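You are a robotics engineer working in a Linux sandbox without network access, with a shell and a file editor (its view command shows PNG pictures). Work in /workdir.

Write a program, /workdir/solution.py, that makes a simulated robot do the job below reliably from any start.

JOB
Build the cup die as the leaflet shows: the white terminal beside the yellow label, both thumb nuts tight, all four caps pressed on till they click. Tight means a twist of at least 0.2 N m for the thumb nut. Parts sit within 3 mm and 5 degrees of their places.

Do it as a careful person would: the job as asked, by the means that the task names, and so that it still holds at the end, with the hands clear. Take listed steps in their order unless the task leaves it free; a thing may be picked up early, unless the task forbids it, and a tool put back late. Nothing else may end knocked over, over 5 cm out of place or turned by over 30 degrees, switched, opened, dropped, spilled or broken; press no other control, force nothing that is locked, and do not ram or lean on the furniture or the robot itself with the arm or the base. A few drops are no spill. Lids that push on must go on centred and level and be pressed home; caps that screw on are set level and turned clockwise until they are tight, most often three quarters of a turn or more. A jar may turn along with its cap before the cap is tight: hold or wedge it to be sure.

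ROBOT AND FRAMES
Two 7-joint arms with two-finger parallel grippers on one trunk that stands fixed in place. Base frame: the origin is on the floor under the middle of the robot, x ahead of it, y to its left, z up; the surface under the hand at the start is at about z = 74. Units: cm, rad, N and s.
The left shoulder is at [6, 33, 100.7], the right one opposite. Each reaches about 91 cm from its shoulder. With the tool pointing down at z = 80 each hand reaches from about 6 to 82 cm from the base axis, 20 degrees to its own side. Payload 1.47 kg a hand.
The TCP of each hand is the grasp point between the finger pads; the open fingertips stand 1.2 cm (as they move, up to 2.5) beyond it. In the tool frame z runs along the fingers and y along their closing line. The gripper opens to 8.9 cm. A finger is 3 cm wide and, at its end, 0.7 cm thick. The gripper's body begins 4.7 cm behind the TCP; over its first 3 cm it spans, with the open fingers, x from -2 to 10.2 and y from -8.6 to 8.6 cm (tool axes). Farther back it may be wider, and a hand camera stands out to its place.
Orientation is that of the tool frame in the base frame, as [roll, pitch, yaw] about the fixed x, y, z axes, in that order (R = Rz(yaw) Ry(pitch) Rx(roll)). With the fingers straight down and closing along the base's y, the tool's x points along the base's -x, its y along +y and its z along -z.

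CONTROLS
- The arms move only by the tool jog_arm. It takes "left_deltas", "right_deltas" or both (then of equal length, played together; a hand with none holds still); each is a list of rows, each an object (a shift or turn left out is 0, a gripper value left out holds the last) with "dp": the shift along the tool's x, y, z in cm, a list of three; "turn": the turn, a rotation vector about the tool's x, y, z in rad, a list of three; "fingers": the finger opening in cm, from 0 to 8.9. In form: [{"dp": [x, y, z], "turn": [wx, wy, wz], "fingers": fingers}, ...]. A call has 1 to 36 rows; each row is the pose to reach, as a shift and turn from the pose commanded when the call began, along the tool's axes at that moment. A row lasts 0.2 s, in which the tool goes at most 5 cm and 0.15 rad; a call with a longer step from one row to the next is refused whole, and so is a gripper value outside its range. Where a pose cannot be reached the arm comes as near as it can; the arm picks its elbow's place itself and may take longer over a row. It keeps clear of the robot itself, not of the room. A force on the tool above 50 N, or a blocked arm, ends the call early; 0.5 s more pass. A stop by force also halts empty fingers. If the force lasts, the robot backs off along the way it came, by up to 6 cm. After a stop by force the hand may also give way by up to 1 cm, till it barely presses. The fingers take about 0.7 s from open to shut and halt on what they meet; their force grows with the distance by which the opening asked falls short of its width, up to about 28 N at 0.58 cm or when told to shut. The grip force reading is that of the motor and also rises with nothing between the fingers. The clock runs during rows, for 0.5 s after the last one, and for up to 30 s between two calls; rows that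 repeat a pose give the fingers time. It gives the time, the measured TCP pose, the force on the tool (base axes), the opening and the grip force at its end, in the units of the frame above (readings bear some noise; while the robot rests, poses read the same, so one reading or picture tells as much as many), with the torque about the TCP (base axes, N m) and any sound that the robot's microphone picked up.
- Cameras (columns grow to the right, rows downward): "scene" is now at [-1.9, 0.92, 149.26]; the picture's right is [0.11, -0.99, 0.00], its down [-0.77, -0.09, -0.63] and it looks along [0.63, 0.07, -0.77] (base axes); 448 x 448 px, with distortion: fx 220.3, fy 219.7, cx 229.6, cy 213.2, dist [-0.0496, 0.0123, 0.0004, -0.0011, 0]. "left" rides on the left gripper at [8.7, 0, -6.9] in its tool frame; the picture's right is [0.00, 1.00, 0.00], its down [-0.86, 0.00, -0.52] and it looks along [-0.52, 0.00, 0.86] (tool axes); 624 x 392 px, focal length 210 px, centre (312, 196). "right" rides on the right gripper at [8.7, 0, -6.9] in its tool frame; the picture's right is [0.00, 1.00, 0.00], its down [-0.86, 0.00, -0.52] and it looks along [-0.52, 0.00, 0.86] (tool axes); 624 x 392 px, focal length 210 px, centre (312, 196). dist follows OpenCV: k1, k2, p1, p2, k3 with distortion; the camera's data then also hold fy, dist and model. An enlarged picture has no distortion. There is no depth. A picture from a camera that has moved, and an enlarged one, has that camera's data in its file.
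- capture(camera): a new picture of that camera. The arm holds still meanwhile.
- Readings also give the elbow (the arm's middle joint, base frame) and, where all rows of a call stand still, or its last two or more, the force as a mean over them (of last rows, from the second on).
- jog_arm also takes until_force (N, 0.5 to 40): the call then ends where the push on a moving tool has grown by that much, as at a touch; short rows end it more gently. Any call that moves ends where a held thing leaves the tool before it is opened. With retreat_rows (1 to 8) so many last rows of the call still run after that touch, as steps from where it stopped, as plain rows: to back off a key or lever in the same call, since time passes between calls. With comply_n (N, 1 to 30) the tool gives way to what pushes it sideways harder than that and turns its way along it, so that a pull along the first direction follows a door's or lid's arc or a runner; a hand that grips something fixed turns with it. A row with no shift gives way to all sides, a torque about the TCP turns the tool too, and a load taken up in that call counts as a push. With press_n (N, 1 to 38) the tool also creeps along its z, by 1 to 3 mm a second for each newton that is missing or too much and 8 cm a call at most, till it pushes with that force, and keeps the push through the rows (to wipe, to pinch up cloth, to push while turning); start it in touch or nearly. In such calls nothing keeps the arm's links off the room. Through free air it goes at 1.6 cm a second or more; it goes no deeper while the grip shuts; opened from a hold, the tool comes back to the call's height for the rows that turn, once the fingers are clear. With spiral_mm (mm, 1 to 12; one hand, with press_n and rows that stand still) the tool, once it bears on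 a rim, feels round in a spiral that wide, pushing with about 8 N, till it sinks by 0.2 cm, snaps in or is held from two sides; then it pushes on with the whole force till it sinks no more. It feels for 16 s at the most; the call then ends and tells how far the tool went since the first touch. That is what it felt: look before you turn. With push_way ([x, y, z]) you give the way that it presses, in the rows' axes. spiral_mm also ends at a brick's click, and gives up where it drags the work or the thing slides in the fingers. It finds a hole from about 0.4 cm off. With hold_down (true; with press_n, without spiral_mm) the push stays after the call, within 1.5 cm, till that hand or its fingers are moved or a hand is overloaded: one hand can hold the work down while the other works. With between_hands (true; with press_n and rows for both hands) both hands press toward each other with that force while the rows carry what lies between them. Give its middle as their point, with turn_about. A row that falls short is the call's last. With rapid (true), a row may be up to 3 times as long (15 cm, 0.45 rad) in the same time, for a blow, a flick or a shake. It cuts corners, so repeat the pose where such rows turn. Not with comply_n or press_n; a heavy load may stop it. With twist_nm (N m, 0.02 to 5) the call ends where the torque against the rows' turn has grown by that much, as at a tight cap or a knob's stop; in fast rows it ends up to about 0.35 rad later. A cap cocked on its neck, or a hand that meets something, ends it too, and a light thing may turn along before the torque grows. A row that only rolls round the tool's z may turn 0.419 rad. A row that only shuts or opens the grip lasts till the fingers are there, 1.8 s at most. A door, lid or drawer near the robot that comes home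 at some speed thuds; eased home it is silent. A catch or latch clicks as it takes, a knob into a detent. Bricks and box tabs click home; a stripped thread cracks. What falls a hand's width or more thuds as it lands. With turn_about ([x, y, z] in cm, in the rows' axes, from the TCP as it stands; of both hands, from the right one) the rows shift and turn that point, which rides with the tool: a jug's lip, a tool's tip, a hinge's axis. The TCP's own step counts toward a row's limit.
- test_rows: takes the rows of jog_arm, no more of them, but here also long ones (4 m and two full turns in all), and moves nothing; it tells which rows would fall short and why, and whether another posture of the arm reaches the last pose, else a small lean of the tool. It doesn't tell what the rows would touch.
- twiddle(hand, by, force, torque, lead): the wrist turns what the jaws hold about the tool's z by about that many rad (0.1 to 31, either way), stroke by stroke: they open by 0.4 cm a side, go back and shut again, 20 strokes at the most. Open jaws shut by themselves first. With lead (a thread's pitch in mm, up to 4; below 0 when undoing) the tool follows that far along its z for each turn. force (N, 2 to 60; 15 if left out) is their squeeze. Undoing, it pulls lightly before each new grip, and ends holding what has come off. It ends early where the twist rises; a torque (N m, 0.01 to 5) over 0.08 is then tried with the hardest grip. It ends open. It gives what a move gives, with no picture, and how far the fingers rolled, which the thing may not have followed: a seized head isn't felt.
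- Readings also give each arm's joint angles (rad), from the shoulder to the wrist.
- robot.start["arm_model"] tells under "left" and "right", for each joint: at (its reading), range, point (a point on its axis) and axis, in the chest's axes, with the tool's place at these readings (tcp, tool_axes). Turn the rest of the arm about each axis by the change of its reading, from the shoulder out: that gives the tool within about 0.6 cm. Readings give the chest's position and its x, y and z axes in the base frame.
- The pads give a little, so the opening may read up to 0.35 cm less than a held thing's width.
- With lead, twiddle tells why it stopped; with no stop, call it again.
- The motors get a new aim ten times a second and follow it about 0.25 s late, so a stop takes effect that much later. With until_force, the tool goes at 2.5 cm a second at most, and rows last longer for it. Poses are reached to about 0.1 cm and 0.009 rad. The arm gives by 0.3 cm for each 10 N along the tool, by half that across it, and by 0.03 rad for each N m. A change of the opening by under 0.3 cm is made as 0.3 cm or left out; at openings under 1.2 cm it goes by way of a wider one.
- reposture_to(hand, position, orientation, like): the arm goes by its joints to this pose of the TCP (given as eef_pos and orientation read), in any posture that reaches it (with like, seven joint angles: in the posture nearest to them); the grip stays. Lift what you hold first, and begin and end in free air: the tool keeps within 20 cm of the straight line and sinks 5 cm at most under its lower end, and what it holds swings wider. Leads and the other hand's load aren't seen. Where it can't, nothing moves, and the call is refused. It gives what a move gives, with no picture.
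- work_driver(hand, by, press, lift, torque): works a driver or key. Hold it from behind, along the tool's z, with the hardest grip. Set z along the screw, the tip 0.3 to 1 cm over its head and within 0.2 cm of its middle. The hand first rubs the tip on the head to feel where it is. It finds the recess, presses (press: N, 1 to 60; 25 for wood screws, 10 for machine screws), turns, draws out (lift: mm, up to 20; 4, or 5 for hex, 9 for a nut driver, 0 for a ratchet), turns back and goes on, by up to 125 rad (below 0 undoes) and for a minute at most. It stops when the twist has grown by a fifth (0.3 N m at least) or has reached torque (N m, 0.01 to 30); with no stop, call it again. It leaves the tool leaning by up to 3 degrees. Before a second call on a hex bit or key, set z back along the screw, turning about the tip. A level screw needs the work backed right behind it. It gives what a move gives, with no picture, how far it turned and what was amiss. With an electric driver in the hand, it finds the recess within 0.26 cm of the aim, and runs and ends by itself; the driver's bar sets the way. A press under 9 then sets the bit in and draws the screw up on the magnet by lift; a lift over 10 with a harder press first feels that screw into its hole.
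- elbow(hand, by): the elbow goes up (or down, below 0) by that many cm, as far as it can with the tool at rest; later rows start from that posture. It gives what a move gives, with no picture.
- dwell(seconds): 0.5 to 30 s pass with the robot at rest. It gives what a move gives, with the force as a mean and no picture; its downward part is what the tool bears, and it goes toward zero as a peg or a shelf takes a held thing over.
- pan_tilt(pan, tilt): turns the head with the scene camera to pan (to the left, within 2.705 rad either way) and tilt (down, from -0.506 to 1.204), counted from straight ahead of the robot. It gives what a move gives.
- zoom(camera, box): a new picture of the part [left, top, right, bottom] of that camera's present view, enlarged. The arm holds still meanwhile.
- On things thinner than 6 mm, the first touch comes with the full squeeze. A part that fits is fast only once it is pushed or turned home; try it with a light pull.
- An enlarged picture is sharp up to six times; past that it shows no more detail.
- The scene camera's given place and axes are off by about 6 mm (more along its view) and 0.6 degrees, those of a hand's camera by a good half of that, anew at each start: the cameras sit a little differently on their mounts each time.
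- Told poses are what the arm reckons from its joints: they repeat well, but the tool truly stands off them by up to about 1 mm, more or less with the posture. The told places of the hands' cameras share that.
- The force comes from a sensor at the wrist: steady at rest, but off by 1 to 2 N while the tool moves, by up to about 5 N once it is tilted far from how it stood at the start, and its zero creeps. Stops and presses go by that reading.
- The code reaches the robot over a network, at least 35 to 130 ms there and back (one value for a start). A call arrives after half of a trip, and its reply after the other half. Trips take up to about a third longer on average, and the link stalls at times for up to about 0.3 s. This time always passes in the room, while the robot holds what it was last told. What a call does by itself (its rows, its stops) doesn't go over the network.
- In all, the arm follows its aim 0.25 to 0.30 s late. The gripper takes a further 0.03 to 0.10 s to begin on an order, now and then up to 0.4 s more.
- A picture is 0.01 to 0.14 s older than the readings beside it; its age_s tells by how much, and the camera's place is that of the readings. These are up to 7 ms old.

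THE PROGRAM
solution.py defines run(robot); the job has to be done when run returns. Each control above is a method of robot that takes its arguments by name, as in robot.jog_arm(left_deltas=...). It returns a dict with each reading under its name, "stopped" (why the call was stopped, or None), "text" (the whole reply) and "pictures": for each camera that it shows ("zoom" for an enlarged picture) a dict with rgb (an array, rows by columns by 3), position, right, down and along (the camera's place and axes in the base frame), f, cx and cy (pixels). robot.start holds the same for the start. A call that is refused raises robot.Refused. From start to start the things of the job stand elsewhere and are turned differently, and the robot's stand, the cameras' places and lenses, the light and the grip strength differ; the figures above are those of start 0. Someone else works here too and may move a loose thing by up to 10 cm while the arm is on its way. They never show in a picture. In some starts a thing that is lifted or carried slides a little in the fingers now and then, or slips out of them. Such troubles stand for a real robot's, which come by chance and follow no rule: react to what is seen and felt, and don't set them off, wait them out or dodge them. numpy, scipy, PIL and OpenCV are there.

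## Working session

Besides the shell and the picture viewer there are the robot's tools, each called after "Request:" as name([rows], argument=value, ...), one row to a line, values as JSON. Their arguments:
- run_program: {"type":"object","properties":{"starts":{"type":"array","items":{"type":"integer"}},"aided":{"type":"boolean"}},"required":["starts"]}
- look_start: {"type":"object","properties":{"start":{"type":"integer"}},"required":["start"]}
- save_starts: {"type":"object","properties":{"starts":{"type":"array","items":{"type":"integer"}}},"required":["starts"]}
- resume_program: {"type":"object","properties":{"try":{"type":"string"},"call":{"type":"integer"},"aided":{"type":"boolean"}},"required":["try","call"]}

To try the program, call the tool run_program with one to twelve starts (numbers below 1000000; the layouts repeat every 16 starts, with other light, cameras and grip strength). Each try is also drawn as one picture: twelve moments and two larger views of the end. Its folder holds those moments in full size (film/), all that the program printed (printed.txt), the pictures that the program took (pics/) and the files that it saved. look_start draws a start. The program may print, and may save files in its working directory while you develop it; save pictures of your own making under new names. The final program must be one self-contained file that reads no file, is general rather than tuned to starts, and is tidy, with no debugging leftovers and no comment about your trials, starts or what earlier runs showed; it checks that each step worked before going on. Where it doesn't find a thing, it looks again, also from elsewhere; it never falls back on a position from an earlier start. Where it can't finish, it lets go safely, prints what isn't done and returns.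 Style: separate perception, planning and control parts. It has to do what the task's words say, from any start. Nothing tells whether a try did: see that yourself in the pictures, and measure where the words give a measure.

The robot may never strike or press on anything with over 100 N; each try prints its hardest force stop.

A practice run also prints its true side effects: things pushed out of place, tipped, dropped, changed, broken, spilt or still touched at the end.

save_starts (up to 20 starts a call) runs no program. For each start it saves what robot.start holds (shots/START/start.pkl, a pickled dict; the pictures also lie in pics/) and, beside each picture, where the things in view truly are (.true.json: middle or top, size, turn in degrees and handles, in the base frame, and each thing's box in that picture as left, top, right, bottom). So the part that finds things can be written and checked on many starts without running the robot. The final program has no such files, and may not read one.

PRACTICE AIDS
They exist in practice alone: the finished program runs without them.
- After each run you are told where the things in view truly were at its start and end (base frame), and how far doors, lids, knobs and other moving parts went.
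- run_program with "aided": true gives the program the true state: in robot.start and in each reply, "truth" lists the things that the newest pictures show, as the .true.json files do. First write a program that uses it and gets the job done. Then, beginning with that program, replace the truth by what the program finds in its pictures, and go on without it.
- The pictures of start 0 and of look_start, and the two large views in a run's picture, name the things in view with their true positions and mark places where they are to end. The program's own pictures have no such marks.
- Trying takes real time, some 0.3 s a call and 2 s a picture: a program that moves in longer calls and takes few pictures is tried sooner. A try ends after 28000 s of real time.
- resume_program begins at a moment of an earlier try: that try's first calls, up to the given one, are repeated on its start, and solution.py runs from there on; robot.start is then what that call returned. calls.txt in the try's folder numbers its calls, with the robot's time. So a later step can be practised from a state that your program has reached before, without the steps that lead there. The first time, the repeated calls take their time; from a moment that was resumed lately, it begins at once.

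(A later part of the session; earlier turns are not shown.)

```bash
cd /workdir; cat src/a_geom.py src/b_shape.py src/c_parts.py
```

```text
"""Builds the cup die from its twenty loose parts, in the order of the leaflet.

Perception matches edge models of the parts to the hand cameras' pictures, planning picks
grasps and paths over a height map of what was seen, and control moves the hands by feel.
Lengths are in cm, angles in rad and forces in N. A pose is a 4 x 4 matrix.
"""

from dataclasses import dataclass, field, replace
from functools import cached_property, lru_cache

import cv2
import numpy as np
from scipy.optimize import linprog
from scipy.spatial.transform import Rotation

# ======================================================================================
# Geometry
# ======================================================================================

X, Y, Z = np.eye(3)
DEG = np.pi / 180


def pose(position=(0, 0, 0), turn=(0, 0, 0)):
    """Pose(s) from position(s) and rotation vector(s)."""
    position, turn = np.broadcast_arrays(np.asarray(position, float), np.asarray(turn, float))
    out = np.zeros(position.shape[:-1] + (4, 4))
    matrices = Rotation.from_rotvec(turn.reshape(-1, 3).copy()).as_matrix()
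    out[..., :3, :3] = matrices.reshape(position.shape + (3,))
    out[..., :3, 3] = position
    out[..., 3, 3] = 1
    return out


def pose_from_axes(position, axes):
    return pose(position, Rotation.from_matrix(np.transpose(axes)).as_rotvec())


def spin(axis, angle):
    return pose(turn=np.multiply.outer(angle, axis))


def inverse(frame):
    return np.linalg.inv(frame)


def rotate(frame, vectors):
    return np.asarray(vectors) @ np.swapaxes(frame[..., :3, :3], -1, -2)


def apply(frame, points):
    """Points (M x 3) of one or many frames, in the frames' parent."""
    return rotate(frame, points) + frame[..., None, :3, 3]


def place(frame, point):
    """One point of one or many frames, in the frames' parent."""
    return apply(frame, [point])[..., 0, :]


def origin(frame):
    return frame[..., :3, 3]


def raised(frame, height):
    return pose(np.multiply.outer(height, Z)) @ frame


def turn_of(frame):
    matrices = frame[..., :3, :3]
    return Rotation.from_matrix(matrices.reshape(-1, 3, 3)).as_rotvec().reshape(matrices.shape[:-1])


def norm(vectors):
    return np.linalg.norm(vectors, axis=-1)


def unit(vectors):
    return vectors / np.maximum(norm(vectors), 1e-9)[..., None]


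def wrap(angle):
    return (angle + np.pi) % (2 * np.pi) - np.pi


def grid(*axes):
    return np.stack(np.meshgrid(*axes, indexing="ij"), -1).reshape(-1, len(axes))


def around(count):
    return np.arange(count) * 2 * np.pi / count


def angle_between(one, other):
    return np.arctan2(norm(np.cross(one, other)), np.sum(one * other, -1))


def swing(start, end):
    """Rotation vector of the shortest turn that takes one direction to another."""
    return unit(np.cross(start, end)) * angle_between(start, end)[..., None]


def tool_pose(position, heading, tilt=0.0):
    """A hand pointing down, its camera looking toward `heading`; tilt > 0 raises the camera."""
    return pose(position) @ spin(Z, heading) @ spin(Y, np.pi + np.asarray(tilt))


def lean_and_heading(tool):
    """Splits a tool's orientation into a lean (rotation vector) from straight down and a heading."""
    lean = swing(-Z, tool[..., :3, 2])
    upright = pose(turn=-lean) @ tool
    return lean, np.arctan2(-upright[..., 0, 1], upright[..., 1, 1])


class Shape:
    """A rigid thing: edges that show in pictures, and solids that hide edges or stand in the way."""

    def __init__(self, pitch=0.2):
        self.pitch = pitch
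        self.points = np.zeros((0, 3))
        self.tangents = np.zeros((0, 3))
        self.depths = np.zeros(0)       # how far an edge lies down a bore
        self.boxes = []                 # (low corner, high corner)
        self.drums = []                 # (x, low z, its radius, high z, its radius)
        self.bores = []                 # (x, radius)

    def _add(self, points, tangents, depth=0.0):
        self.points = np.r_[self.points, points]
        self.tangents = np.r_[self.tangents, np.broadcast_to(tangents, points.shape)]
        self.depths = np.r_[self.depths, np.full(len(points), depth)]
        return self

    def _shares(self, length, least):
        count = max(least, int(length / self.pitch))
        return (np.arange(count) + 0.5) / count

    def line(self, start, end):
        way = np.subtract(end, start)
        return self._add(start + np.outer(self._shares(norm(way), 1), way), unit(way))

    def circle(self, radius, z, x=0.0, depth=0.0):
        angles = 2 * np.pi * self._shares(2 * np.pi * radius, 16)
        cos, sin, zero = np.cos(angles), np.sin(angles), 0 * angles
        return self._add(np.c_[x + radius * cos, radius * sin, z + zero], np.c_[-sin, cos, zero], depth)

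    def rectangle(self, low, high, z):
        corners = [(low[0], low[1], z), (high[0], low[1], z), (high[0], high[1], z), (low[0], high[1], z)]
        for i in range(4):
            self.line(corners[i - 1], corners[i])
        return self

    def box(self, one, other):
        low, high = np.minimum(one, other), np.maximum(one, other)
        self.boxes.append((low, high))
        for x, y in grid((low[0], high[0]), (low[1], high[1])):
            self.line((x, y, low[2]), (x, y, high[2]))
        return self.rectangle(low, high, low[2]).rectangle(low, high, high[2])

    def lathe(self, *profile, at=(0.0,)):
        """Turned bodies at these x, from (radius, z) pairs listed from the bottom up."""
        for x in at:
            for radius, z in profile:
                self.circle(radius, z, x)
            self.drums += [(x, z0, r0, z1, r1) for (r0, z0), (r1, z1) in zip(profile, profile[1:]) if z1 > z0]
        return self

    def bore(self, radius, top, chamfer=0.0, at=(0.0,), bottom=None):
        """Upright holes at these x that open at the height `top` (and `bottom`)."""
        for x in at:
            self.bores.append((x, radius + chamfer))
            self.circle(radius + chamfer, top, x)
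            if chamfer:
                self.circle(radius, top - chamfer, x, chamfer)
            if bottom is not None:
                self.circle(radius, bottom, x)
        return self

    def join(self, other, x, z):
        """Adds another shape at this x and height."""
        shift = np.array([x, 0, z])
        self.points = np.r_[self.points, other.points + shift]
        self.tangents = np.r_[self.tangents, other.tangents]
        self.depths = np.r_[self.depths, other.depths]
        self.boxes += [(low + shift, high + shift) for low, high in other.boxes]
        self.drums += [(at + x, z0 + z, r0, z1 + z, r1) for at, z0, r0, z1, r1 in other.drums]
        return self

    @cached_property
    def low(self):
        return self.points.min(0)

    @cached_property
    def high(self):
        return self.points.max(0)

    @cached_property
    def centre(self):
        return (self.low + self.high) / 2

    @cached_property
    def radius(self):
        return norm(self.points - self.centre).max()

    def radii(self, heights):
        """The radius of a turned body at these heights."""
        return np.max([np.interp(heights, (z0, z1), (r0, r1), 0, 0) for _, z0, r0, z1, r1 in self.drums], 0)

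    @cached_property
    def lying(self):
        """The angle from upright at which a turned body lies on its side."""
        angles = np.arange(78, 103) * DEG
        return angles[rotate(spin(Y, angles), self.points - self.centre)[..., 2].min(1).argmax()]

    @lru_cache(maxsize=256)
    def skin(self, pitch):
        """Points on all faces, at most `pitch` apart."""
        def span(start, end):
            return np.linspace(start, end, int(abs(end - start) / pitch) + 2)

        faces = []
        for low, high in self.boxes:
            faces += [grid(*[(low[i], high[i]) if i == axis else span(low[i], high[i]) for i in range(3)])
                      for axis in range(3)]
        for x, z0, r0, z1, r1 in self.drums:
            rims = [(np.interp(z, (z0, z1), (r0, r1)), z) for z in span(z0, z1)]
            rims += [(r, z0) for r in span(0, r0)] + [(r, z1) for r in span(0, r1)]
            for r, z in rims:
                angles = around(int(2 * np.pi * r / pitch) + 1)
                faces.append(np.c_[x + r * np.cos(angles), r * np.sin(angles), z + 0 * angles])
        return np.concatenate(faces)

    @cached_property
    def paint(self):
        """A few dozen points that show the body's colour from any side."""
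        points = self.skin(self.radius / 15)
        for x, radius in self.bores:
            points = points[norm(points[:, :2] - (x, 0)) > radius + 0.1]
        points = points[np.random.default_rng(0).permutation(len(points))[:40]]
        return self.centre + 0.9 * (points - self.centre)

    def outline(self, eyes, stride=1):
        """Edge points, their tangents and whether they show, for N eye places in the shape's frame."""
        points = [np.broadcast_to(self.points[::stride], (len(eyes),) + self.points[::stride].shape)]
        tangents = [np.broadcast_to(self.tangents[::stride], points[0].shape)]
        valid = [np.ones(points[0].shape[:2], bool)]
        for x, z0, r0, z1, r1 in self.drums:
            shares = self._shares((z1 - z0) / stride, int(z1 - z0 > 0.3))[None, :, None]
            offset = eyes[:, :2] - (x, 0)
            cosine = (r0 + (r1 - r0) * (eyes[:, 2] - z0) / (z1 - z0)) / np.maximum(norm(offset), 1e-6)
            for side in (-1, 1):
                angle = np.arctan2(offset[:, 1], offset[:, 0]) + side * np.arccos(np.clip(cosine, -1, 1))
                outward = np.c_[np.cos(angle), np.sin(angle), 0 * angle][:, None]
                way = (r1 - r0) * outward + (z1 - z0) * Z
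                points.append((x, 0, z0) + r0 * outward + shares * way)
                tangents.append(np.broadcast_to(unit(way), points[-1].shape))
                valid.append(np.broadcast_to(np.abs(cosine[:, None]) < 1, points[-1].shape[:2]))
        points, tangents, valid = (np.concatenate(item, 1) for item in (points, tangents, valid))
        mouths = points.copy()
        mouths[:, :len(self.depths[::stride]), 2] += self.depths[::stride]
        return points, tangents, valid & ~self.hides(mouths, eyes[:, None])

    def hides(self, points, eye, margin=-0.008):
        """Whether a solid, grown by `margin`, lies between each point and the eye."""
        ray = eye - points
        (px, py, pz), (rx, ry, rz) = np.moveaxis(points, -1, 0), np.moveaxis(np.where(ray == 0, 1e-9, ray), -1, 0)

        def through(start, way, low, high, enter=0.0, leave=1.0):
            one, other = (low - margin - start) / way, (high + margin - start) / way
            return np.maximum(enter, np.minimum(one, other)), np.minimum(leave, np.maximum(one, other))

        hidden = np.zeros(px.shape, bool)
        for low, high in self.boxes:
            span = through(px, rx, low[0], high[0], *through(py, ry, low[1], high[1]))
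            hidden |= np.less(*through(pz, rz, low[2], high[2], *span))
        for x, z0, r0, z1, r1 in self.drums:
            enter, leave = through(pz, rz, z0, z1)
            slope = (r1 - r0) / (z1 - z0)
            radius, growth = r0 + margin + slope * (pz - z0), slope * rz
            a = rx ** 2 + ry ** 2 - growth ** 2
            b = (px - x) * rx + py * ry - radius * growth
            c = (px - x) ** 2 + py ** 2 - radius ** 2
            closest = np.clip(-b / np.maximum(a, 1e-6), enter, leave)
            inside = [(a * t + 2 * b) * t + c < 0 for t in (enter, leave, closest)]
            hidden |= (enter < leave) & (inside[0] | inside[1] | inside[2])
        return hidden


# ======================================================================================
# The things of the job. Each stands on its own z = 0 (the die base: its top face), and its
# x runs along the die, so that the yellow label and the white terminal lie toward -y.
# ======================================================================================

STUDS, NESTS, BUSHES = (-7.9, 7.9), (-2.9, 2.9), (-12.4, 12.4)
THREAD, PITCH = 0.75, 0.125     # how far a nut is screwed on, and how far in one turn
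HOME = 0.28                     # how far above its place a part may seem to be


@dataclass(eq=False)
class Kind:
    name: str
    shape: Shape
    colour: str
    width: float = 0.0              # between the fingers
    levels: tuple = ()              # heights on the part at which the fingertips may end
    round: bool = False
    reversible: bool = False        # it may lie end for end
    two_faced: bool = False         # it may lie upside down
    upright: float = 0.8            # cosine of the most that the hand may lean when it puts the part in
    mark: tuple = None              # (colour, points) of a patch that tells its ends apart


@dataclass(eq=False)
class Thing:
    kind: Kind
    pose: np.ndarray
    loose: bool = False
    vetted: bool = False            # seen closely from all sides since it came to rest

    @property
    def centre(self):
        return place(self.pose, self.kind.shape.centre)

    @property
    def flipped(self):
        return self.pose @ pose(2 * self.kind.shape.centre[2] * Z, np.pi * Y)

    def face_up(self):
        """Of two faces that are alike, takes the upper one as the top."""
        if self.kind.two_faced and self.pose[2, 2] < 0:
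            self.pose = self.flipped


def symmetries(kind):
    """Turns of a thing after which it is as good as before."""
    return spin(Z, around(24 if kind.round else 2 if kind.reversible else 1))


def plate(length, width, thickness, *holes):
    shape = Shape(0.3).box((-length / 2, -width / 2, 0), (length / 2, width / 2, thickness))
    for radius, places in holes:
        shape.bore(radius, thickness, at=places, bottom=0)
    return shape


def turned(*profile):
    return Shape(0.15).lathe(*profile)


def patch(low, high, z):
    return grid(np.linspace(low[0], high[0], 6), np.linspace(low[1], high[1], 2), [z])


TRAY = Kind("tray", plate(80, 32, 1.2), "wood")
LEAFLET = Kind("leaflet", plate(42, 29.7, 0.1), "white")
HOLDER = Kind("pillar holder", turned((1.7, 0), (1.7, 3)).bore(0.97, 3), "wood", round=True)
BASE = Kind("die base",
            Shape(0.25).box((-14.93, -4.39, -1.6), (14.93, 4.39, 0)).rectangle((-8.5, -4.27), (0.5, -2.96), 0)
            .lathe((0.4, 0), (0.4, 5.65), (0.3, 5.75), at=STUDS)
            .lathe((1.6, 0), (1.6, 3), at=BUSHES).bore(0.83, 3, 0.15, at=BUSHES),
            "steel", mark=("pale yellow", patch((-8, -4), (0, -3.2), 0)))
INSULATOR = Kind("insulating plate", plate(18.8, 5.18, 0.8, (0.46, STUDS)),
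                 "brown", 5.18, (0.2, 0.4), reversible=True, two_faced=True)
HEATER = Kind("heater plate",
              plate(18.8, 5.18, 1.2, (0.46, STUDS), (0.95, NESTS)).box((4.2, -3.8, 0.2), (6.6, -2.6, 1.06)),
              "black", 5.18, (0.25, 0.6), mark=("white", patch((4.5, -3.5), (6.3, -2.9), 1.06)))
CAVITY = Kind("cavity block", plate(18.8, 5.18, 2.2, (0.46, STUDS)).bore(2.12, 2.2, at=NESTS),
              "steel", 5.18, (0.5, 1.0), reversible=True)
PUNCH_PLATE = Kind("punch plate", plate(29, 4.2, 1.2, (0.84, BUSHES), (0.48, NESTS)),
                   "teal", 4.2, (0.25, 0.65), reversible=True, two_faced=True)
PLUG = Kind("ejector plug", turned((0.8, 0), (0.9, 0.1), (0.9, 1.85), (0.75, 2)),
            "brass", 1.8, (1.35, 0.8), round=True)
NUT = Kind("thumb nut", turned((1, 0), (1, 0.5), (1.31, 0.5), (1.29, 1.6)).bore(0.42, 1.6, 0.07, bottom=0),
           "brass", 2.65, (0.55,), round=True, upright=0.999, mark=("dark", patch((-0.1, -0.1), (0.1, 0.1), 1.55)))
PUNCH = Kind("cup punch",
             turned((1.27, 0), (2, 1.35), (1.65, 1.35), (1.65, 4.65), (1.5, 4.8), (0.4, 4.8), (0.4, 6.8), (0.22, 7.1)),
             "steel", 3.3, (2.6, 3.2), round=True)
RING = Kind("draw ring", turned((2.5, 0), (2.5, 0.95), (2.45, 1)).bore(1.72, 1, 0.06, bottom=0),
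            "brass", 5.0, (0.25, 0.55), round=True, two_faced=True)
PILLAR = Kind("guide pillar", turned((0.7, 0), (0.8, 0.1), (0.8, 10.7), (0.5, 11)),
              "steel", 1.6, (7.5, 6.0), round=True)
SPRING = Kind("rubber spring", turned((1.6, 0), (1.6, 4.6)).bore(0.87, 4.6, bottom=0),
              "red", 3.2, (2.0, 3.0, 1.0), round=True, two_faced=True)
PILLAR_CAP = Kind("pillar cap", turned((1.25, 0), (1.25, 1.2), (1.25, 1.42), (1.05, 1.62)).circle(0.84, 0),
                  "yellow", 2.5, (0.4, 0.9), round=True, mark=("yellow", patch((-0.1, -0.1), (0.1, 0.1), 1.62)))
PUNCH_CAP = Kind("punch cap", turned((0.9, 0), (0.9, 1), (0.9, 1.42), (0.7, 1.62)).circle(0.44, 0),
                 "black", 1.8, (0.4, 0.9), round=True)

STOCK = {PUNCH_PLATE: 1, HEATER: 1, INSULATOR: 1, CAVITY: 1, SPRING: 2, RING: 2, PUNCH: 2, PILLAR: 2,
         NUT: 2, PILLAR_CAP: 2, PLUG: 2, PUNCH_CAP: 2}


@dataclass(eq=False)
class Step:
    """One part of the leaflet: its place on the base, and what guides it in from which height."""
    kind: Kind
    x: float
    z: float
    guide: Kind
    entry: float
    fit: str = "sliding"    # or "tight", "screwed" or "snapped"
    part: Thing = None      # once it is on the die
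    clicked: bool = False
    done: bool = False

    @property
    def name(self):
        return self.kind.name if not self.x else f"{'left' if self.x < 0 else 'right'} {self.kind.name}"

    @property
    def depth(self):
        return self.entry - self.z

    @property
    def rest(self):
        """How far from home the part comes to rest before it is screwed or pressed."""
        return {"screwed": THREAD, "snapped": 0.15}.get(self.fit, 0.0)

    @property
    def slack(self):
        """How far from home it may be when the fingers let go of it."""
        return self.depth - 0.35 if self.fit == "tight" else self.rest + HOME


def leaflet():
    table = [(INSULATOR, [0], 0.0, BASE, 5.75),
             (HEATER, [0], 0.8, BASE, 5.75),
             (PLUG, NESTS, 0.8, HEATER, 2.0, "tight"),
             (CAVITY, [0], 2.0, BASE, 5.75),
             (NUT, STUDS, 4.2, BASE, 5.75, "screwed"),
             (PUNCH, NESTS, 2.82, CAVITY, 4.2),
             (RING, NESTS, 4.2, PUNCH, 7.62),
             (PILLAR, BUSHES, 0.0, BASE, 3.0),
             (SPRING, BUSHES, 3.0, PILLAR, 11.0),
             (PUNCH_PLATE, [0], 7.6, BASE, 11.0),
             (PILLAR_CAP, BUSHES, 9.8, PILLAR, 11.0, "snapped"),
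             (PUNCH_CAP, NESTS, 8.9, PUNCH, 9.92, "snapped")]
    return [Step(kind, x, *rest) for kind, places, *rest in table for x in places]


CAMERA_MOUNT = pose_from_axes((8.7, 0, -6.95), [(0, 1, 0), (-0.856, 0, -0.517), (-0.517, 0, 0.856)])


def fingertip(width):
    """How far the fingertips stand beyond the TCP at this opening."""
    return np.sqrt(5.5 ** 2 - (width / 2 - 0.9) ** 2) - 3


@lru_cache(maxsize=128)
def gripper(width, whole=False):
    """What the hand's camera sees of the gripper, or the whole hand up to the wrist; in the tool's frame."""
    shape, half, tip = Shape(9), width / 2, fingertip(width)
    for side in (-1, 1):
        shape.box((-1.5, side * half, tip - 1.1), (1.5, side * (half + 0.7), tip))
        shape.box((-1.5, side * half, tip - 4.1), (1.5, side * (half + 1.35), tip - 1.1))
        shape.box((-1.5, side * half, -7), (1.5, side * (half + 1.8), tip - 3.9))
        shape.box((-1.5, side * half, -8), (1.5, side * (5.5 + 0.75 * half), -4.2))
    shape.box((-2.2, -5.2, -8), (2.9, 5.2, -4.7))
    if whole:
        shape.box((-6, -5.2, -12), (3.8, 5.2, -8)).box((3.8, -2.2, -12), (10.7, 2.2, -6.2))
        shape.lathe((5.5, -30), (5, -12))
    return Kind("gripper", shape, "black")
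```

```bash
cd /workdir; cat src/d_view.py
```

```text
# ======================================================================================
# Perception
# ======================================================================================

DIRECTIONS = 8

# Lowest and highest redness, yellowness and brightness; see View.shades.
COLOURS = {name: np.array(limits) for name, limits in {
    "wood": [(0.15, 0.15, -9), (0.32, 0.6, 9)],
    "brown": [(0.3, 0.0, -9), (0.8, 0.5, 9)],
    "red": [(0.75, -0.3, -9), (9, 0.6, 9)],
    "teal": [(-9, -0.4, -9), (-0.18, 0.1, 9)],
    "brass": [(0.1, 0.75, -9), (0.55, 9, 9)],
    "yellow": [(0.15, 0.7, -9), (0.45, 9, 9)],
    "pale yellow": [(0.05, 0.5, -9), (0.22, 1.2, 9)],
    "steel": [(-0.15, -0.1, -9), (0.2, 0.35, 9)],
    "black": [(-0.2, -0.25, -9), (0.2, 0.25, -0.3)],
    "white": [(-0.12, -0.1, 0.1), (0.15, 0.3, 9)],
    "dark": [(-9, -9, -9), (9, 9, -0.25)],
}.items()}


@dataclass(eq=False)
class Lens:
    """How a hand's camera truly sits on its mount, and its colour cast."""
    error: np.ndarray = field(default_factory=pose)
    grey: np.ndarray = field(default_factory=lambda: np.ones(3))


class View:
    """One picture with its camera, the fingers that stand in it, and its edges and colours."""

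    def __init__(self, picture, lens, width):
        self.lens = lens
        self.told = pose_from_axes(picture["position"], [picture[axis] for axis in ("right", "down", "along")])
        self.tool = self.told @ inverse(CAMERA_MOUNT)
        self.fingers = Thing(gripper(round(width, 1)), self.tool)
        self.focal = picture["f"]
        self.middle = np.array([picture["cx"], picture["cy"]]) - 0.5
        self.rgb = cv2.GaussianBlur(np.asarray(picture["rgb"], np.float32), (0, 0), 0.9)
        self.size = np.array(self.rgb.shape[1::-1])
        self.tones = 16 * np.sqrt(self.rgb + 10)

    @property
    def frame(self):
        return self.told @ self.lens.error

    def project(self, points):
        """Pixels of points, and how many pixels a centimetre spans there."""
        local = (points - origin(self.frame)) @ self.frame[:3, :3]
        scale = self.focal / np.maximum(local[..., 2], 0.1)
        return local[..., :2] * scale[..., None] + self.middle, scale

    def ground(self, height, stride):
        """For every few pixels, row by row, the point at which the ray comes down to this height."""
        pixels = grid(*(np.arange(0, size, stride) for size in self.size[::-1]))[:, ::-1]
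        rays = rotate(self.frame, np.c_[(pixels - self.middle) / self.focal, np.ones(len(pixels))])
        return origin(self.frame) + rays * (height - origin(self.frame)[2]) / np.minimum(rays[:, 2:], -0.01)

    def holds(self, pixels, border=3):
        return ((pixels > border) & (pixels < self.size - 1 - border)).all(-1)

    def clear(self, points, screens):
        """Whether neither the fingers nor any of the screening things hides each point."""
        eye, free = origin(self.frame), np.ones(len(points), bool)
        for thing in (self.fingers, *screens):
            near = norm(np.cross(unit(points - eye), thing.centre - eye)) < thing.kind.shape.radius
            if near.any():
                local = inverse(thing.pose)
                margin = 0.1 if thing is self.fingers else -0.04
                free[near] &= ~thing.kind.shape.hides(apply(local, points[near]), place(local, eye), margin)
        return free

    def lookup(self, pixels):
        column, row = np.moveaxis(np.clip(pixels + 0.5, 0, self.size - 1).astype(int), -1, 0)
        return row, column

    @cached_property
    def slopes(self):
        """The steepest of the three colours' slopes along the columns and rows, and the level of the grain."""
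        both = np.stack([cv2.Sobel(self.tones, cv2.CV_32F, *order, scale=1 / 8) for order in ((1, 0), (0, 1))], -1)
        steepest = np.take_along_axis(both, norm(both).argmax(-1)[..., None, None], 2)[:, :, 0]
        return steepest, max(0.35, float(np.median(norm(steepest))))

    @cached_property
    def edge_gaps(self):
        """For each edge direction, the distance in pixels to the nearest edge that runs that way."""
        slopes, grain = self.slopes
        across, down = (np.ascontiguousarray(100 * slopes[..., i]).astype(np.int16) for i in range(2))
        edges = cv2.Canny(across, down, 250 * grain, 450 * grain, L2gradient=True) > 0
        direction = np.arctan2(slopes[..., 0], -slopes[..., 1])
        others = [~edges | (np.abs(wrap(2 * direction - double)) > 46 * DEG) for double in around(DIRECTIONS)]
        return np.array([cv2.distanceTransform(mask.astype(np.uint8), cv2.DIST_L2, 3) for mask in others], np.float16)

    def edge_gap(self, points, tangents):
        """Distance in cm from points to the picture's edges that run along their tangents."""
        pixels, scale = self.project(points)
        way = self.project(points + 0.01 * tangents)[0] - pixels
        direction = np.round(np.arctan2(way[..., 1], way[..., 0]) * DIRECTIONS / np.pi).astype(int) % DIRECTIONS
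        return np.maximum(self.edge_gaps[(direction, *self.lookup(pixels))] - 0.5, 0) / scale

    def edge_offsets(self, pixels, normals, window):
        """How far along each normal the likeliest edge lies, in pixels, and whether there is one."""
        steps = np.arange(-int(window) - 2, int(window) + 3)
        line = pixels[:, None] + steps[:, None] * normals[:, None]
        along = normals[:, None, ::-1] * (1, -1)
        profile = np.mean([cv2.remap(self.tones, (line + side * along).astype(np.float32), None, cv2.INTER_LINEAR,
                                     borderMode=cv2.BORDER_REPLICATE) for side in (-1.5, 0, 1.5)], 0)
        slope = norm(profile[:, 2:] - profile[:, :-2]) / (2 * self.slopes[1])
        before, peak, after, steps = slope[:, :-2], slope[:, 1:-1], slope[:, 2:], steps[2:-2]
        merit = np.where((peak >= before) & (peak > after) & (peak > 3), np.minimum(peak, 15), 0)
        merit = merit * np.exp(-0.5 * (steps / (0.6 * window)) ** 2)
        best = np.arange(len(merit)), merit.argmax(1)
        between = 0.5 * (before - after)[best] / np.minimum((before - 2 * peak + after)[best], -1e-6)
        return steps[best[1]] + between, merit[best] > 0

    @cached_property
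    def shades(self):
        """Per pixel: redness, yellowness and brightness, on log scales."""
        red, green, blue = np.moveaxis(np.log((self.rgb + 3) / self.lens.grey), -1, 0)
        brightness = np.maximum(red, green)
        return np.stack([red - green, green - blue, brightness - np.median(brightness)], -1)

    def tint(self, points, colour):
        """From 0 to 1, how well the picture's colour at each point agrees with a named colour."""
        low, high = COLOURS[colour]
        pixels = self.lookup(self.project(points)[0])
        shades = self.shades[pixels]
        beyond = np.maximum(np.maximum(low - shades, shades - high), 0) / (0.08, 0.12, 0.2)
        glare = colour in ("brass", "steel") and self.rgb[pixels].max(-1, initial=0) > 235
        return np.maximum(np.exp(-np.sum(beyond ** 2, -1)), glare)


def edge_equations(view, shape, frame, screens, window):
    """Matches a posed shape's outline to the picture. Gives the points, the ways in which a shift of
    theirs would show, the shifts that the picture asks for (cm), and the weights of these."""
    points, tangents, shown = (item[0] for item in shape.outline(place(inverse(frame), origin(view.frame))[None]))
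    points, tangents = apply(frame, points[shown]), rotate(frame, tangents[shown])
    shown = view.holds(view.project(points)[0]) & view.clear(points, screens)
    points, tangents = points[shown], tangents[shown]
    if not len(points):
        return points, points, np.zeros(0), np.zeros(0)
    pixels, scale = view.project(points)
    ways = unit(np.cross(tangents, points - origin(view.frame)))
    along = unit(view.project(points + 0.01 * tangents)[0] - pixels)
    normals = along[:, ::-1] * (1, -1)
    gains = np.sum((view.project(points + 0.01 * ways)[0] - pixels) * normals, 1) / 0.01
    window = np.clip(window * np.median(scale), 1.6, 40)
    offsets, found = view.edge_offsets(pixels, normals, window)
    noise = np.hypot(0.3 * window / scale, 0.01)
    weights = found / (1 + (offsets / (0.4 * window)) ** 2) ** 2 / noise ** 2 * min(1, 60 / len(points))
    return points, ways, offsets / gains, weights


def moved(frame, pivot, change):
    """A frame after a shift and a turn about `pivot`, given as six numbers in the base's axes."""
    return pose(pivot + change[..., :3], change[..., 3:]) @ pose(-pivot) @ frame


def fit(thing, views, spread, screens=(), axes=np.eye(3), start=None):
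    """The pose at which a thing's outline lies on the pictures' edges. `spread` tells how far it may be
    from where it is thought to be: three shifts and three turns, along `axes`."""
    basis = np.kron(np.eye(2), axes)
    prior = basis @ np.diag(1 / np.square(spread)) @ basis.T
    frame = thing.pose if start is None else start
    for width in (0.15, 0.15, 0.1, 0.07, 0.05, 0.03, 0.03):
        centre = place(frame, thing.kind.shape.centre)
        normal, right = prior.copy(), -prior @ np.r_[centre - thing.centre, turn_of(frame @ inverse(thing.pose))]
        for view in views:
            points, ways, shifts, weights = edge_equations(view, thing.kind.shape, frame, screens, width)
            rows = np.c_[ways, np.cross(points - centre, ways)]
            normal += rows.T @ (weights[:, None] * rows)
            right += rows.T @ (weights * shifts)
        frame = moved(frame, centre, np.linalg.solve(normal, right))
    if thing.kind.round:
        frame = pose(origin(frame), swing(thing.pose[:3, 2], frame[:3, 2])) @ pose(turn=turn_of(thing.pose))
    return frame


def edge_share(shape, frames, views, tolerance, screens=(), stride=1):
    """For each pose, the share of the shape's visible outline that lies on edges of the pictures."""
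    hits, seen, whole = np.zeros(len(frames)), np.zeros(len(frames)), np.ones(len(frames))
    for view in views:
        pixels, scale = view.project(place(frames, shape.centre))
        near = view.holds(pixels, -shape.radius * scale[:, None]) & (scale < view.focal)
        if not near.any():
            continue
        points, tangents, shown = shape.outline(place(inverse(frames[near]), origin(view.frame)), stride)
        points, tangents = apply(frames[near], points), rotate(frames[near], tangents)
        whole[near] = shown.sum(1)
        shown &= view.holds(view.project(points)[0])
        shown[shown] = view.clear(points[shown], screens)
        hits[near] += np.sum(shown * np.exp(-(view.edge_gap(points, tangents) / tolerance) ** 2), 1)
        seen[near] += shown.sum(1)
    return hits / np.maximum(seen, 0.3 * whole)


def average_over(views, points, measure, least=0.3):
    """Mean of a measure over each row of points and the views that hold them, counted as `least` views or more."""
    total, count = np.zeros(len(points)), np.zeros(len(points))
    for view in views:
        inside = view.holds(view.project(points)[0])
        rows = inside.any(1)
        total[rows] += np.sum(measure(view, rows) * inside[rows], 1)
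        count += inside.sum(1)
    return total / np.maximum(count, least * points.shape[1])


def colour_share(colour, patch_points, frames, views):
    points = apply(frames, patch_points)
    return average_over(views, points, lambda view, rows: view.tint(points[rows], colour))


def locate(thing, views, spread, screens=(), axes=np.eye(3)):
    """Looks for a thing within about `spread` of its pose. Gives the pose and how much of the outline agrees."""
    shape, spread, basis = thing.kind.shape, np.asarray(spread), np.kron(np.eye(2), axes)
    random, levers = np.random.default_rng(0), np.repeat([1, shape.radius], 3)
    middle, scatter, stride = np.zeros(6), spread, max(1, len(shape.points) // 100)
    for _ in range(5):
        changes = np.r_[[middle], middle + scatter * random.normal(size=(160, 6))]
        tolerance = np.clip(0.5 * np.max(scatter * levers), 0.05, 0.6)
        merit = edge_share(shape, moved(thing.pose, thing.centre, changes @ basis.T), views, tolerance, screens, stride)
        best = changes[np.argsort(0.004 * norm(changes / spread) ** 2 - merit)[:12]]
        middle, scatter = best[:4].mean(0), 0.7 * best.std(0) + 0.15 * scatter
    frame = fit(thing, views, spread, screens, axes, moved(thing.pose, thing.centre, basis @ middle))
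    return frame, edge_share(shape, frame[None], views, 0.07, screens)[0]


def calibrate(lens, base, views, spread):
    """Finds how a camera sits on its mount, and the die base's pose, from views of the base all round.
    Gives the share of the base's outline that then agrees with the views."""
    matches = []
    for view in views:
        frame, share = locate(base, [view], spread * np.array([1, 1, 1, 0.01, 0.01, 0.03]))
        points, ways, shifts, weights = edge_equations(view, base.kind.shape, frame, (), 0.05)
        rays = unit(points + shifts[:, None] * ways - origin(view.frame))
        planes = unit(ways - rays * np.sum(ways * rays, 1)[:, None]) @ view.frame[:3, :3]
        matches.append((view, apply(inverse(frame), points), planes, weights * share ** 4))
    prior = np.array([3, 3, 3, 0.002, 0.002, 0.1, 0.4, 0.4, 0.7, 0.005, 0.005, 0.005]) ** -2
    for outlier in np.geomspace(2, 0.1, 8):
        normal = np.diag(prior)
        right = -prior * np.r_[0, 0, 0, swing(Z, base.pose[:3, 2]), origin(lens.error), turn_of(lens.error)]
        for view, model, planes, weights in matches:
            points, ways = apply(base.pose, model), rotate(view.frame, planes)
            seen = apply(inverse(view.frame), points)
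            shifts = -np.sum(seen * planes, 1)
            weights = 0.1 * weights / (1 + (shifts / outlier) ** 2)
            rows = np.c_[ways, np.cross(points - base.centre, ways), -planes, -np.cross(seen, planes)]
            normal += rows.T @ (weights[:, None] * rows)
            right += rows.T @ (weights * shifts)
        change = np.linalg.solve(normal, right)
        base.pose = moved(base.pose, base.centre, change[:6])
        lens.error = lens.error @ pose(change[6:9], change[9:])
    return edge_share(base.kind.shape, base.pose[None], views, 0.1)[0]


def looks_right(kind, frames, views):
    """From 0 to 1, how well the colours at each pose agree with this kind of thing."""
    merit = colour_share(kind.colour, kind.shape.paint, frames, views)
    return merit * (0.3 + 0.7 * colour_share(*kind.mark, frames, views)) if kind.mark else merit


def attitudes(kind, tumbled):
    """Poses in which a kind of thing can rest on z = 0, its middle over the origin."""
    if not kind.round:
        turns = spin(Z, around(72)[:36 if kind.reversible else 72])
    elif not tumbled:
        turns = pose()[None]
    else:
        lying = spin(Z, around(24)[:12 if kind.two_faced else 24]) @ spin(Y, kind.shape.lying)
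        turns = np.r_[[pose()], lying] if kind.two_faced else np.r_[[pose(), spin(Y, np.pi)], lying]
    turns = turns @ pose(-kind.shape.centre)
    return raised(turns, -apply(turns, kind.shape.points)[..., 2].min(1))


def suggest(kind, view, spots, turns):
    """Poses over the given spots at which one picture shows roughly this thing's colour and top edges."""
    spots = spots[view.holds(view.project(spots + kind.shape.centre[2] * Z)[0])]
    frames, merits = [np.zeros((0, 4, 4))], [np.zeros(0)]
    for turn in turns:
        hopeful = spots[view.tint(spots[:, None] + apply(turn, kind.shape.paint[:8]), kind.colour).mean(1) > 0.45]
        points, tangents, shown = (item[0] for item in kind.shape.outline(place(inverse(turn), 35 * Z)[None]))
        some = np.random.default_rng(0).permutation(np.flatnonzero(shown))[:20]
        gaps = view.edge_gap(hopeful[:, None] + apply(turn, points[some]), rotate(turn, tangents[some]))
        merit = np.exp(-(gaps / (0.25 if kind.round else 0.6)) ** 2).mean(1)
        best = np.argsort(-merit)[:60]
        frames.append(pose(hopeful[best]) @ turn)
        merits.append(merit[best])
    return np.concatenate(frames)[np.argsort(-np.concatenate(merits))[:60]]


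def rummage(kind, clues, spots, hints, screens, relief):
    """Poses in any attitude, around the given spots or near the hinted poses, that explain the clues (a map for each
    view) and the edges. Random guesses are bettered step by step, while the poorest of them drop out."""
    shape, views, random = kind.shape, list(clues), np.random.default_rng(0)
    half, stride = (shape.high - shape.low) / 2, max(1, len(shape.points) // 70)
    steps = np.r_[np.sqrt(half * half.mean()), half.mean() / np.hypot(np.roll(half, 1), np.roll(half, 2))]
    flips = pose(turn=np.pi * np.r_[np.zeros((24, 3)), np.eye(3)]) @ pose(-shape.centre)

    def clue(points):
        def measure(view, rows):
            return clues[view][view.lookup(view.project(points[rows])[0])]

        return average_over(views, points, measure, len(views) - 1)

    def merit(frames, tolerance):
        points = apply(frames, shape.paint)
        colour = clue(points) * np.minimum(1.3 - relief.buried(points), 1)
        return colour * edge_share(shape, frames, views, tolerance, screens, stride) if tolerance else colour

    def better(frames, scatter, tolerance=0):
        sizes = scatter * steps * random.uniform(0.2, 1.5, (len(frames), len(flips), 1))
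        changes = sizes * random.normal(size=sizes.shape) * (np.arange(len(flips)) > 0)[:, None]
        guesses = frames[:, None] @ pose(shape.centre + changes[..., :3], changes[..., 3:]) @ flips
        merits = merit(guesses.reshape(-1, 4, 4), tolerance * np.sqrt(shape.radius)).reshape(len(frames), -1)
        return guesses[np.arange(len(frames)), merits.argmax(1)][np.argsort(-merits.max(1))]

    def polish(frames):
        for scatter, tolerance, kept in ((0.3, 0.3, 50), (0.2, 0.25, 25), (0.15, 0.2, 12), (0.1, 0.15, 8), (0.05, 0.1, 3)):
            frames = better(frames, scatter, tolerance)[:kept]
        spread = 0.25 * np.repeat([1, 1.5 / shape.radius], 3)
        return [locate(Thing(kind, frame), views, spread, screens)[0] for frame in frames]

    spots = spots[np.argsort(-clue(spots[:, None]))[:int(100 * shape.radius)]]
    frames = pose(random.choice(spots, 20000), Rotation.random(20000, random).as_rotvec())
    frames = frames @ pose(-shape.centre - half * random.uniform(-0.6, 0.6, (20000, 3)))
    frames = better(better(frames[np.argsort(-merit(frames, 0))[:300]], 0.5)[:200], 0.3)
    return np.concatenate([polish(frames[:100])] + [polish(better(np.array([hint] * 80), 0.7, 0.35)) for hint in hints])


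# How far a held thing may be off along the tool's axes: just after it was taken, and after a slide.
UNMOVED = np.array([0.1, 0.05, 0.002, 0.002, 0.002, 0.003])
SLID = np.array([0.5, 0.05, 0.4, 0.005, 0.1, 0.005])


def play(kind):
    """How far a roughly known, resting thing may be off: three shifts and three turns."""
    return np.array([0.3, 0.3, 0.08, 0.01, 0.01, 0.12] if kind.round else [0.5, 0.5, 0.12, 0.02, 0.02, 0.03])
```

```bash
cd /workdir; cat src/e_world.py src/f_kin.py
```

```text
class Relief:
    """Heights of the table and of the given things on it, seen from above."""

    CELL, CORNER, CELLS = 0.25, np.array([0, -90]), np.array([480, 720])

    def __init__(self, table, things):
        self.heights = np.full(self.CELLS, table, np.float32)
        for thing in things:
            points = apply(thing.pose, thing.kind.shape.skin(self.CELL))
            np.maximum.at(self.heights, self.cells(points), points[:, 2].astype(np.float32))
        self.grown = {}

    def cells(self, points):
        index = np.clip(((points[..., :2] - self.CORNER) / self.CELL).astype(int), 0, self.CELLS - 1)
        return index[..., 0], index[..., 1]

    def under(self, points, margin=0.25):
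        """The greatest height within `margin` of each point."""
        if margin not in self.grown:
            size = 2 * round(margin / self.CELL) + 1
            self.grown[margin] = cv2.dilate(self.heights, cv2.getStructuringElement(cv2.MORPH_ELLIPSE, (size, size)))
        return self.grown[margin][self.cells(points)]

    def buried(self, points):
        """The share of each row of points that lies within or under the things."""
        return np.mean(self.under(points, 0) > points[..., 2] + 0.4, -1)


class World:
    """What is known of the table and the things on it."""

    NEAR = 18       # how far around a place a lost thing is looked for at first
    SURE = 0.42     # the merit from which a match counts

    def __init__(self):
        self.table = 74.0
        self.area = np.array([(24.0, -60), (90, 60)])
        self.things = []
        self.base = None
        self.phantoms = []  # matches that a closer look didn't bear out
        self.misses = []    # tool poses at which a grasp has failed

    def others(self, *without):
        return [thing for thing in self.things if thing not in without]

    def screens(self, *without):
        return [thing for thing in self.others(*without) if thing.kind is not TRAY]

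    def relief(self, *without):
        return Relief(self.table, self.others(*without))

    def loose(self, kind):
        return [thing for thing in self.things if thing.kind is kind and thing.loose]

    def built(self):
        """The base and the parts that are in their places on it."""
        return [self.base] + [thing for thing in self.things if thing.kind.levels and not thing.loose]

    def sight_die(self, views, reach=0.2, without=None):
        """Corrects the place of the die, which may slide on the tray as a whole; gives whether it was seen."""
        parts, shape, old = [thing for thing in self.built() if thing is not without], Shape(), self.base.pose
        for part in parts:
            shape.join(part.kind.shape, *origin(inverse(old) @ part.pose)[::2])
        die, screens = Thing(Kind("die", shape, "steel"), old), self.screens(*parts)
        if reach > 1:
            shifts = np.arange(-reach, reach, 0.8)
            frames = moved(old, origin(old), grid(shifts, shifts, [0], [0], [0], np.arange(-0.5, 0.51, 0.1)))
            merits = [edge_share(shape, some, views, 0.4, stride=len(shape.points) // 80)
                      for some in np.array_split(frames, 40)]
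            die.pose, reach = frames[np.concatenate(merits).argmax()], 0.5
        frame, share = locate(die, views, reach * np.array([1, 1, 0.015, 0.0025, 0.0025, 0.05]), screens)
        if share > self.SURE:
            change = np.r_[origin(frame) - origin(old), turn_of(frame @ inverse(old))] * (1, 1, 0, 0, 0, 1)
            for thing in self.built():
                thing.pose = moved(thing.pose, origin(old), change)
        return share > self.SURE

    def surroundings(self, middle):
        return np.clip(middle[:2] + [[-self.NEAR], [self.NEAR]], *self.area)

    def spots(self, step, middle=None):
        """Free places at which a thing may rest; those around a point include the top of the die."""
        low, high = self.area if middle is None else self.surroundings(middle)
        spots = grid(np.arange(low[0], high[0], step), np.arange(low[1], high[1], step), [0.0])
        ground = [thing for thing in self.things if thing.kind is TRAY or (middle is not None and not thing.loose)]
        spots[:, 2] = Relief(self.table, ground).under(spots, 0)
        return spots[self.relief().under(spots, 0) < spots[:, 2] + 0.3]

    def airspace(self, middle):
        """Points in the free space around a place, as high as a fallen thing may reach."""
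        corners = np.c_[self.surroundings(middle), (self.table, self.table + 14)]
        points = np.random.default_rng(0).uniform(*corners, (250000, 3))
        return points[points[:, 2] > self.relief().under(points, 0)]

    def settled(self, thing):
        """The pose in which a thing comes to rest where it is. A plate may lean on an edge."""
        shape, axis, relief = thing.kind.shape, thing.pose[:3, 2], self.relief(thing)
        if thing.kind.round:
            angle = np.arccos(np.sign(axis[2])) if abs(axis[2]) > 0.7 else shape.lying
            level = np.cos(angle) * Z + np.sin(angle) * unit(axis * (1, 1, 0))
            points = apply(thing.pose, shape.points)
            flat = moved(thing.pose, points[points[:, 2].argmin()], np.r_[0, 0, 0, swing(axis, level)])
            return raised(flat, relief.under(thing.centre, 0) - apply(flat, shape.points)[:, 2].min())
        flat = pose(turn=swing(axis, Z)) @ thing.pose
        low, high = shape.boxes[0]
        sole = rotate(flat, grid(*(np.arange(low[i] + 0.1, high[i], 0.25) for i in range(2)), [0]))
        middle = place(thing.pose, high[2] * Z)
        heights = relief.under(middle + sole, 0)
        height, *slope = linprog([1, 0, 0], -np.c_[np.ones(len(sole)), sole[:, :2]], -heights, bounds=(None, None)).x
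        leaning = pose(turn=swing(Z, unit(Z - (*slope, 0)))) @ pose(turn=turn_of(flat))
        return pose((*(middle - high[2] * leaning[:3, 2])[:2], height)) @ leaning

    def refine(self, thing, views):
        """Corrects the pose of a resting thing; gives the share of its outline that the views bear out."""
        kind, screens = thing.kind, self.screens(thing)
        thing.pose, share = locate(thing, views, play(kind), screens)
        if kind.levels and not (kind is PILLAR and thing.pose[2, 2] > 0.7):
            rest = replace(thing, pose=self.settled(thing))
            if norm(rest.centre - thing.centre) < 1:
                frame = fit(rest, views, play(kind) * (1, 1, 0.05, 0.3, 0.3, 1), screens)
                other = edge_share(kind.shape, frame[None], views, 0.07, screens)[0]
                if other > share - 0.15:
                    thing.pose, share = frame, max(share, other)
        return share

    def taken(self, thing):
        """Whether the place of a thing is that of a like one, or lies for the most part within others."""
        kind = thing.kind
        buried = thing.loose and self.relief().buried(apply(thing.pose, kind.shape.paint)) > 0.6
        return buried or any(other.kind is kind and norm(other.centre - thing.centre) < 0.8 * max(kind.width, 2)
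                             for other in self.others(thing) + self.phantoms)

    def best_match(self, kind, frames, views, least=SURE):
        """Refines the likeliest of the given poses; gives the thing if one of them is a match."""
        stride, tolerance = max(1, len(kind.shape.points) // 60), 0.25 if kind.round else 0.5
        merits = looks_right(kind, frames, views) * edge_share(kind.shape, frames, views, tolerance, self.screens(), stride)
        best, best_merit = None, least
        for _ in range(6):
            if merits.max(initial=0) < 0.8 * best_merit:
                break
            thing = Thing(kind, frames[merits.argmax()], loose=bool(kind.levels))
            alike = norm(turn_of(frames @ inverse(thing.pose))) < 0.3
            merits[alike & (norm(origin(frames) - origin(thing.pose)) < 1)] = 0
            merit = self.refine(thing, views) * looks_right(kind, thing.pose[None], views)[0]
            if merit > best_merit and not self.taken(thing):
                best, best_merit = thing, merit
        return best

    def clues(self, kind, view):
        """Per pixel, how much it speaks for a lost thing: it has its colour, best where nothing known has that."""
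        points = view.ground(self.table, 2)
        expected = view.tint(points, "steel")
        for thing in sorted(self.things, key=lambda thing: thing.centre[2]):
            covered = ~view.clear(points, [thing])
            through_holes = expected[covered] * bool(thing.kind.shape.bores)
            expected[covered] = np.maximum(view.tint(points[covered], thing.kind.colour), through_holes)
        clues = view.tint(points, kind.colour) * (1 - 0.6 * expected) * view.clear(points, ())
        return np.kron(clues.reshape((view.size[::-1] + 1) // 2), np.ones((2, 2)))

    def search(self, kind, views, middle=None, tumbled=False, hints=(), least=SURE):
        """Looks for one more thing of a kind, all over the table or around a point that all the views hold,
        and takes note of it if it is there."""
        thing = self.search_holders(views, middle) if kind is PILLAR else None
        if thing is None and (tumbled or kind is not PILLAR):
            spots = self.spots(0.4 if kind.round else 0.7, middle)
            if kind is BASE:
                spots += TRAY.shape.high[2] * Z
            frames = [suggest(kind, view, spots, attitudes(kind, tumbled)) for view in views]
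            if middle is not None and tumbled:
                clues = {view: self.clues(kind, view) for view in views}
                frames.append(rummage(kind, clues, self.airspace(middle), hints, self.screens(), self.relief()))
            thing = self.best_match(kind, np.concatenate(frames), views, least)
            if thing and hints and kind.round:
                thing = self.best_match(kind, np.array([thing.pose, thing.flipped]), views, least)
        if thing:
            thing.face_up()
            self.things.append(thing)
        return thing

    def search_holders(self, views, middle):
        """A pillar that stands in a holder and isn't known yet."""
        if sum(thing.kind is HOLDER for thing in self.things) < len(BUSHES):
            self.search(HOLDER, views, middle)
        for holder in self.things:
            pillar = Thing(PILLAR, holder.pose, loose=True)
            if holder.kind is HOLDER and not self.taken(pillar):
                pillar.pose, share = locate(pillar, views, (0.1, 0.1, 0.1, 0.015, 0.015, 0.01), self.screens())
                if share > self.SURE:
                    return pillar
        return None

    def review(self, views):
        """Checks the known things that the views should show, and forgets those that have gone."""
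        def in_sight(thing):
            top = place(thing.pose, thing.kind.shape.high[2] * Z)[None]
            return any(view.holds(view.project(top)[0], 30) & view.clear(top, self.screens(thing)) for view in views)

        if any(view.holds(view.project(self.base.centre)[0]) for view in views) and not self.sight_die(views):
            self.sight_die(views, 12)
        for thing in [thing for thing in self.things if (thing.loose or thing.kind is HOLDER) and in_sight(thing)]:
            merit = self.refine(thing, views) * (1 + looks_right(thing.kind, thing.pose[None], views)[0]) / 2
            if merit < (0.33 if thing.kind.round else 0.52):
                self.things.remove(thing)

    def missing(self):
        return [kind for kind, count in STOCK.items() for _ in range(count - sum(thing.kind is kind for thing in self.things))]

    def search_furniture(self, views):
        """Finds the tray under the base and the leaflet behind it; both stand square to the base."""
        self.table = origin(self.base.pose)[2] + BASE.shape.low[2] - TRAY.shape.high[2]
        ground = pose((*origin(self.base.pose)[:2], self.table), turn_of(self.base.pose)[2] * Z)
        easel = raised(spin(X, 60 * DEG) @ pose(-LEAFLET.shape.low[1] * Y), 0.4)
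        for kind, stance, depths in ((TRAY, pose(), (-12, 12)), (LEAFLET, easel, (10, 45))):
            frames = ground @ pose(grid(np.arange(-20, 21), np.arange(*depths, 0.7), [0])) @ stance
            thing = self.best_match(kind, frames, views)
            if thing is None:
                return False
            if kind is TRAY:
                thing.pose = pose((*origin(thing.pose)[:2], self.table), turn_of(thing.pose)[2] * Z)
            self.things.append(thing)
        self.area[1, 0] = apply(thing.pose, LEAFLET.shape.points)[:, 0].min()
        return True

    def seat(self, step):
        return self.base.pose @ pose((step.x, 0, step.z))

    def seated(self, step):
        """A part that is taken for loose, but sits in this step's place; or None."""
        for thing in self.loose(step.kind):
            frames = inverse(self.seat(step)) @ thing.pose @ symmetries(step.kind)
            if norm(origin(frames[0])[:2]) < 0.4 and frames[0, 2, 3] < step.slack and norm(turn_of(frames)).min() < 0.2:
                return thing
        return None

    def sight_seat(self, step, view):
        """The seat of a step's part, in line with the thing that guides it in."""
        seat, lean = self.seat(step), 0.012 if step.guide.round else 0.0005
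        guide = min((thing for thing in self.built() if thing.kind is step.guide),
                    key=lambda thing: norm(origin(thing.pose) - origin(seat)))
        frame, share = locate(guide, [view], (0.1, 0.1, 0.003, lean, lean, 0.004), self.screens(guide))
        return frame @ inverse(guide.pose) @ seat if share > self.SURE else seat

    def sight_part(self, step, view):
        """The pose of a step's part on the die, anywhere between its way in and its seat; None if it isn't there."""
        kind, screens, lean = step.kind, self.screens(step.part), 0.01 if step.kind.round else 0.02
        gaps = np.arange(0, step.depth + 0.3, 0.15)
        frames = raised(self.seat(step), gaps)
        merits = edge_share(kind.shape, frames, [view], 0.15, screens) - 0.1 * (gaps > step.slack)
        frame, share = locate(Thing(kind, frames[merits.argmax()]), [view], (0.06, 0.06, 0.2, lean, lean, 0.01), screens)
        return frame if share > 0.55 else None

    def sight_held(self, thing, view, guess):
        """The pose in the tool's frame at which a held thing seems to be, or None."""
        seen, screens, axes = Thing(thing.kind, view.tool @ guess), self.screens(thing), view.tool[:3, :3]
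        frame, share = locate(seen, [view], SLID / 5, screens, axes)
        if share < 0.8:
            frame, share = max((frame, share), locate(seen, [view], SLID, screens, axes), key=lambda found: found[1])
        return inverse(view.tool) @ fit(seen, [view], SLID, screens, axes, frame) if share > self.SURE else None
# ======================================================================================
# Planning
# ======================================================================================


class Arm:
    """Kinematics of one arm, solved with the elbow straight up."""

    FREE = [0, 1, 3, 4, 5, 6]

    def __init__(self, model, chest):
        self.rest = np.array(model["at"])
        self.limits = np.array(model["range"])
        self.points = apply(chest, model["point"])
        self.axes = unit(rotate(chest, model["axis"]))
        self.tool = chest @ pose_from_axes(model["tcp"], model["tool_axes"])
        self.shoulder = self.points[1]
        self.sense = np.sign(self.axes[0][2])

    def forward(self, joints):
        """Tool pose, joint places and joint axes for each row of joint angles."""
        frame = np.broadcast_to(np.eye(4), (len(joints), 4, 4))
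        points, axes = [], []
        for point, axis, angle in zip(self.points, self.axes, (joints - self.rest).T):
            points.append(place(frame, point))
            axes.append(frame[:, :3, :3] @ axis)
            frame = frame @ (pose(point) @ spin(axis, angle) @ pose(-point))
        return frame @ self.tool, np.stack(points, 1), np.stack(axes, 1)

    def solve(self, tools):
        """Joint angles, whether they reach each tool pose within the limits, and the joints' places."""
        tools = tools.reshape(-1, 4, 4)
        wrist = origin(tools) - 22 * tools[:, :3, 2] - self.shoulder
        azimuth = np.arctan2(wrist[:, 1], wrist[:, 0])
        joints = np.tile([0, 0.3, 0, 1.7, 0, 1.1, 0.0], (len(tools), 1))
        joints[:, 0] = self.sense * azimuth
        joints[:, 6] = self.sense * wrap(azimuth + np.pi - lean_and_heading(tools)[1])
        for _ in range(16):
            now, points, axes = self.forward(joints)
            error = np.c_[(origin(tools) - origin(now)) / 30, turn_of(tools @ inverse(now))]
            effect = np.concatenate([np.cross(axes, origin(now)[:, None] - points) / 30, axes], -1)[:, self.FREE]
            step = np.linalg.solve(effect @ np.swapaxes(effect, 1, 2) + 1e-3 * np.eye(6), effect @ error[..., None])
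            joints[:, self.FREE] += step[..., 0] / np.maximum(1, np.abs(step).max(1) / 0.4)
            joints[:, 3] = np.maximum(joints[:, 3], 0.55)
        joints[:, 6] = wrap(joints[:, 6])
        return joints, norm(error) < 2e-3, points

    def strain(self, tools):
        """How awkward each tool pose is for the arm; infinite where it is out of reach."""
        joints, reached, _ = self.solve(tools)
        stretch, fold, wrist, roll = joints[:, 3], joints[:, 3], np.abs(joints[:, 5]), np.abs(joints[:, 6])
        reached &= (fold < 2.75) & (roll < 2.75) & (np.abs(joints[:, 4]) < 2.4) & (joints[:, 5] > -1.4)
        excess = [2 * (0.85 - stretch), 2 * (fold - 2.5), 2 * (0.35 - wrist), 1.5 * (roll - 2.2)]
        return np.where(reached, np.maximum(excess, 0).sum(0) + 0.05 * roll, np.inf)
```

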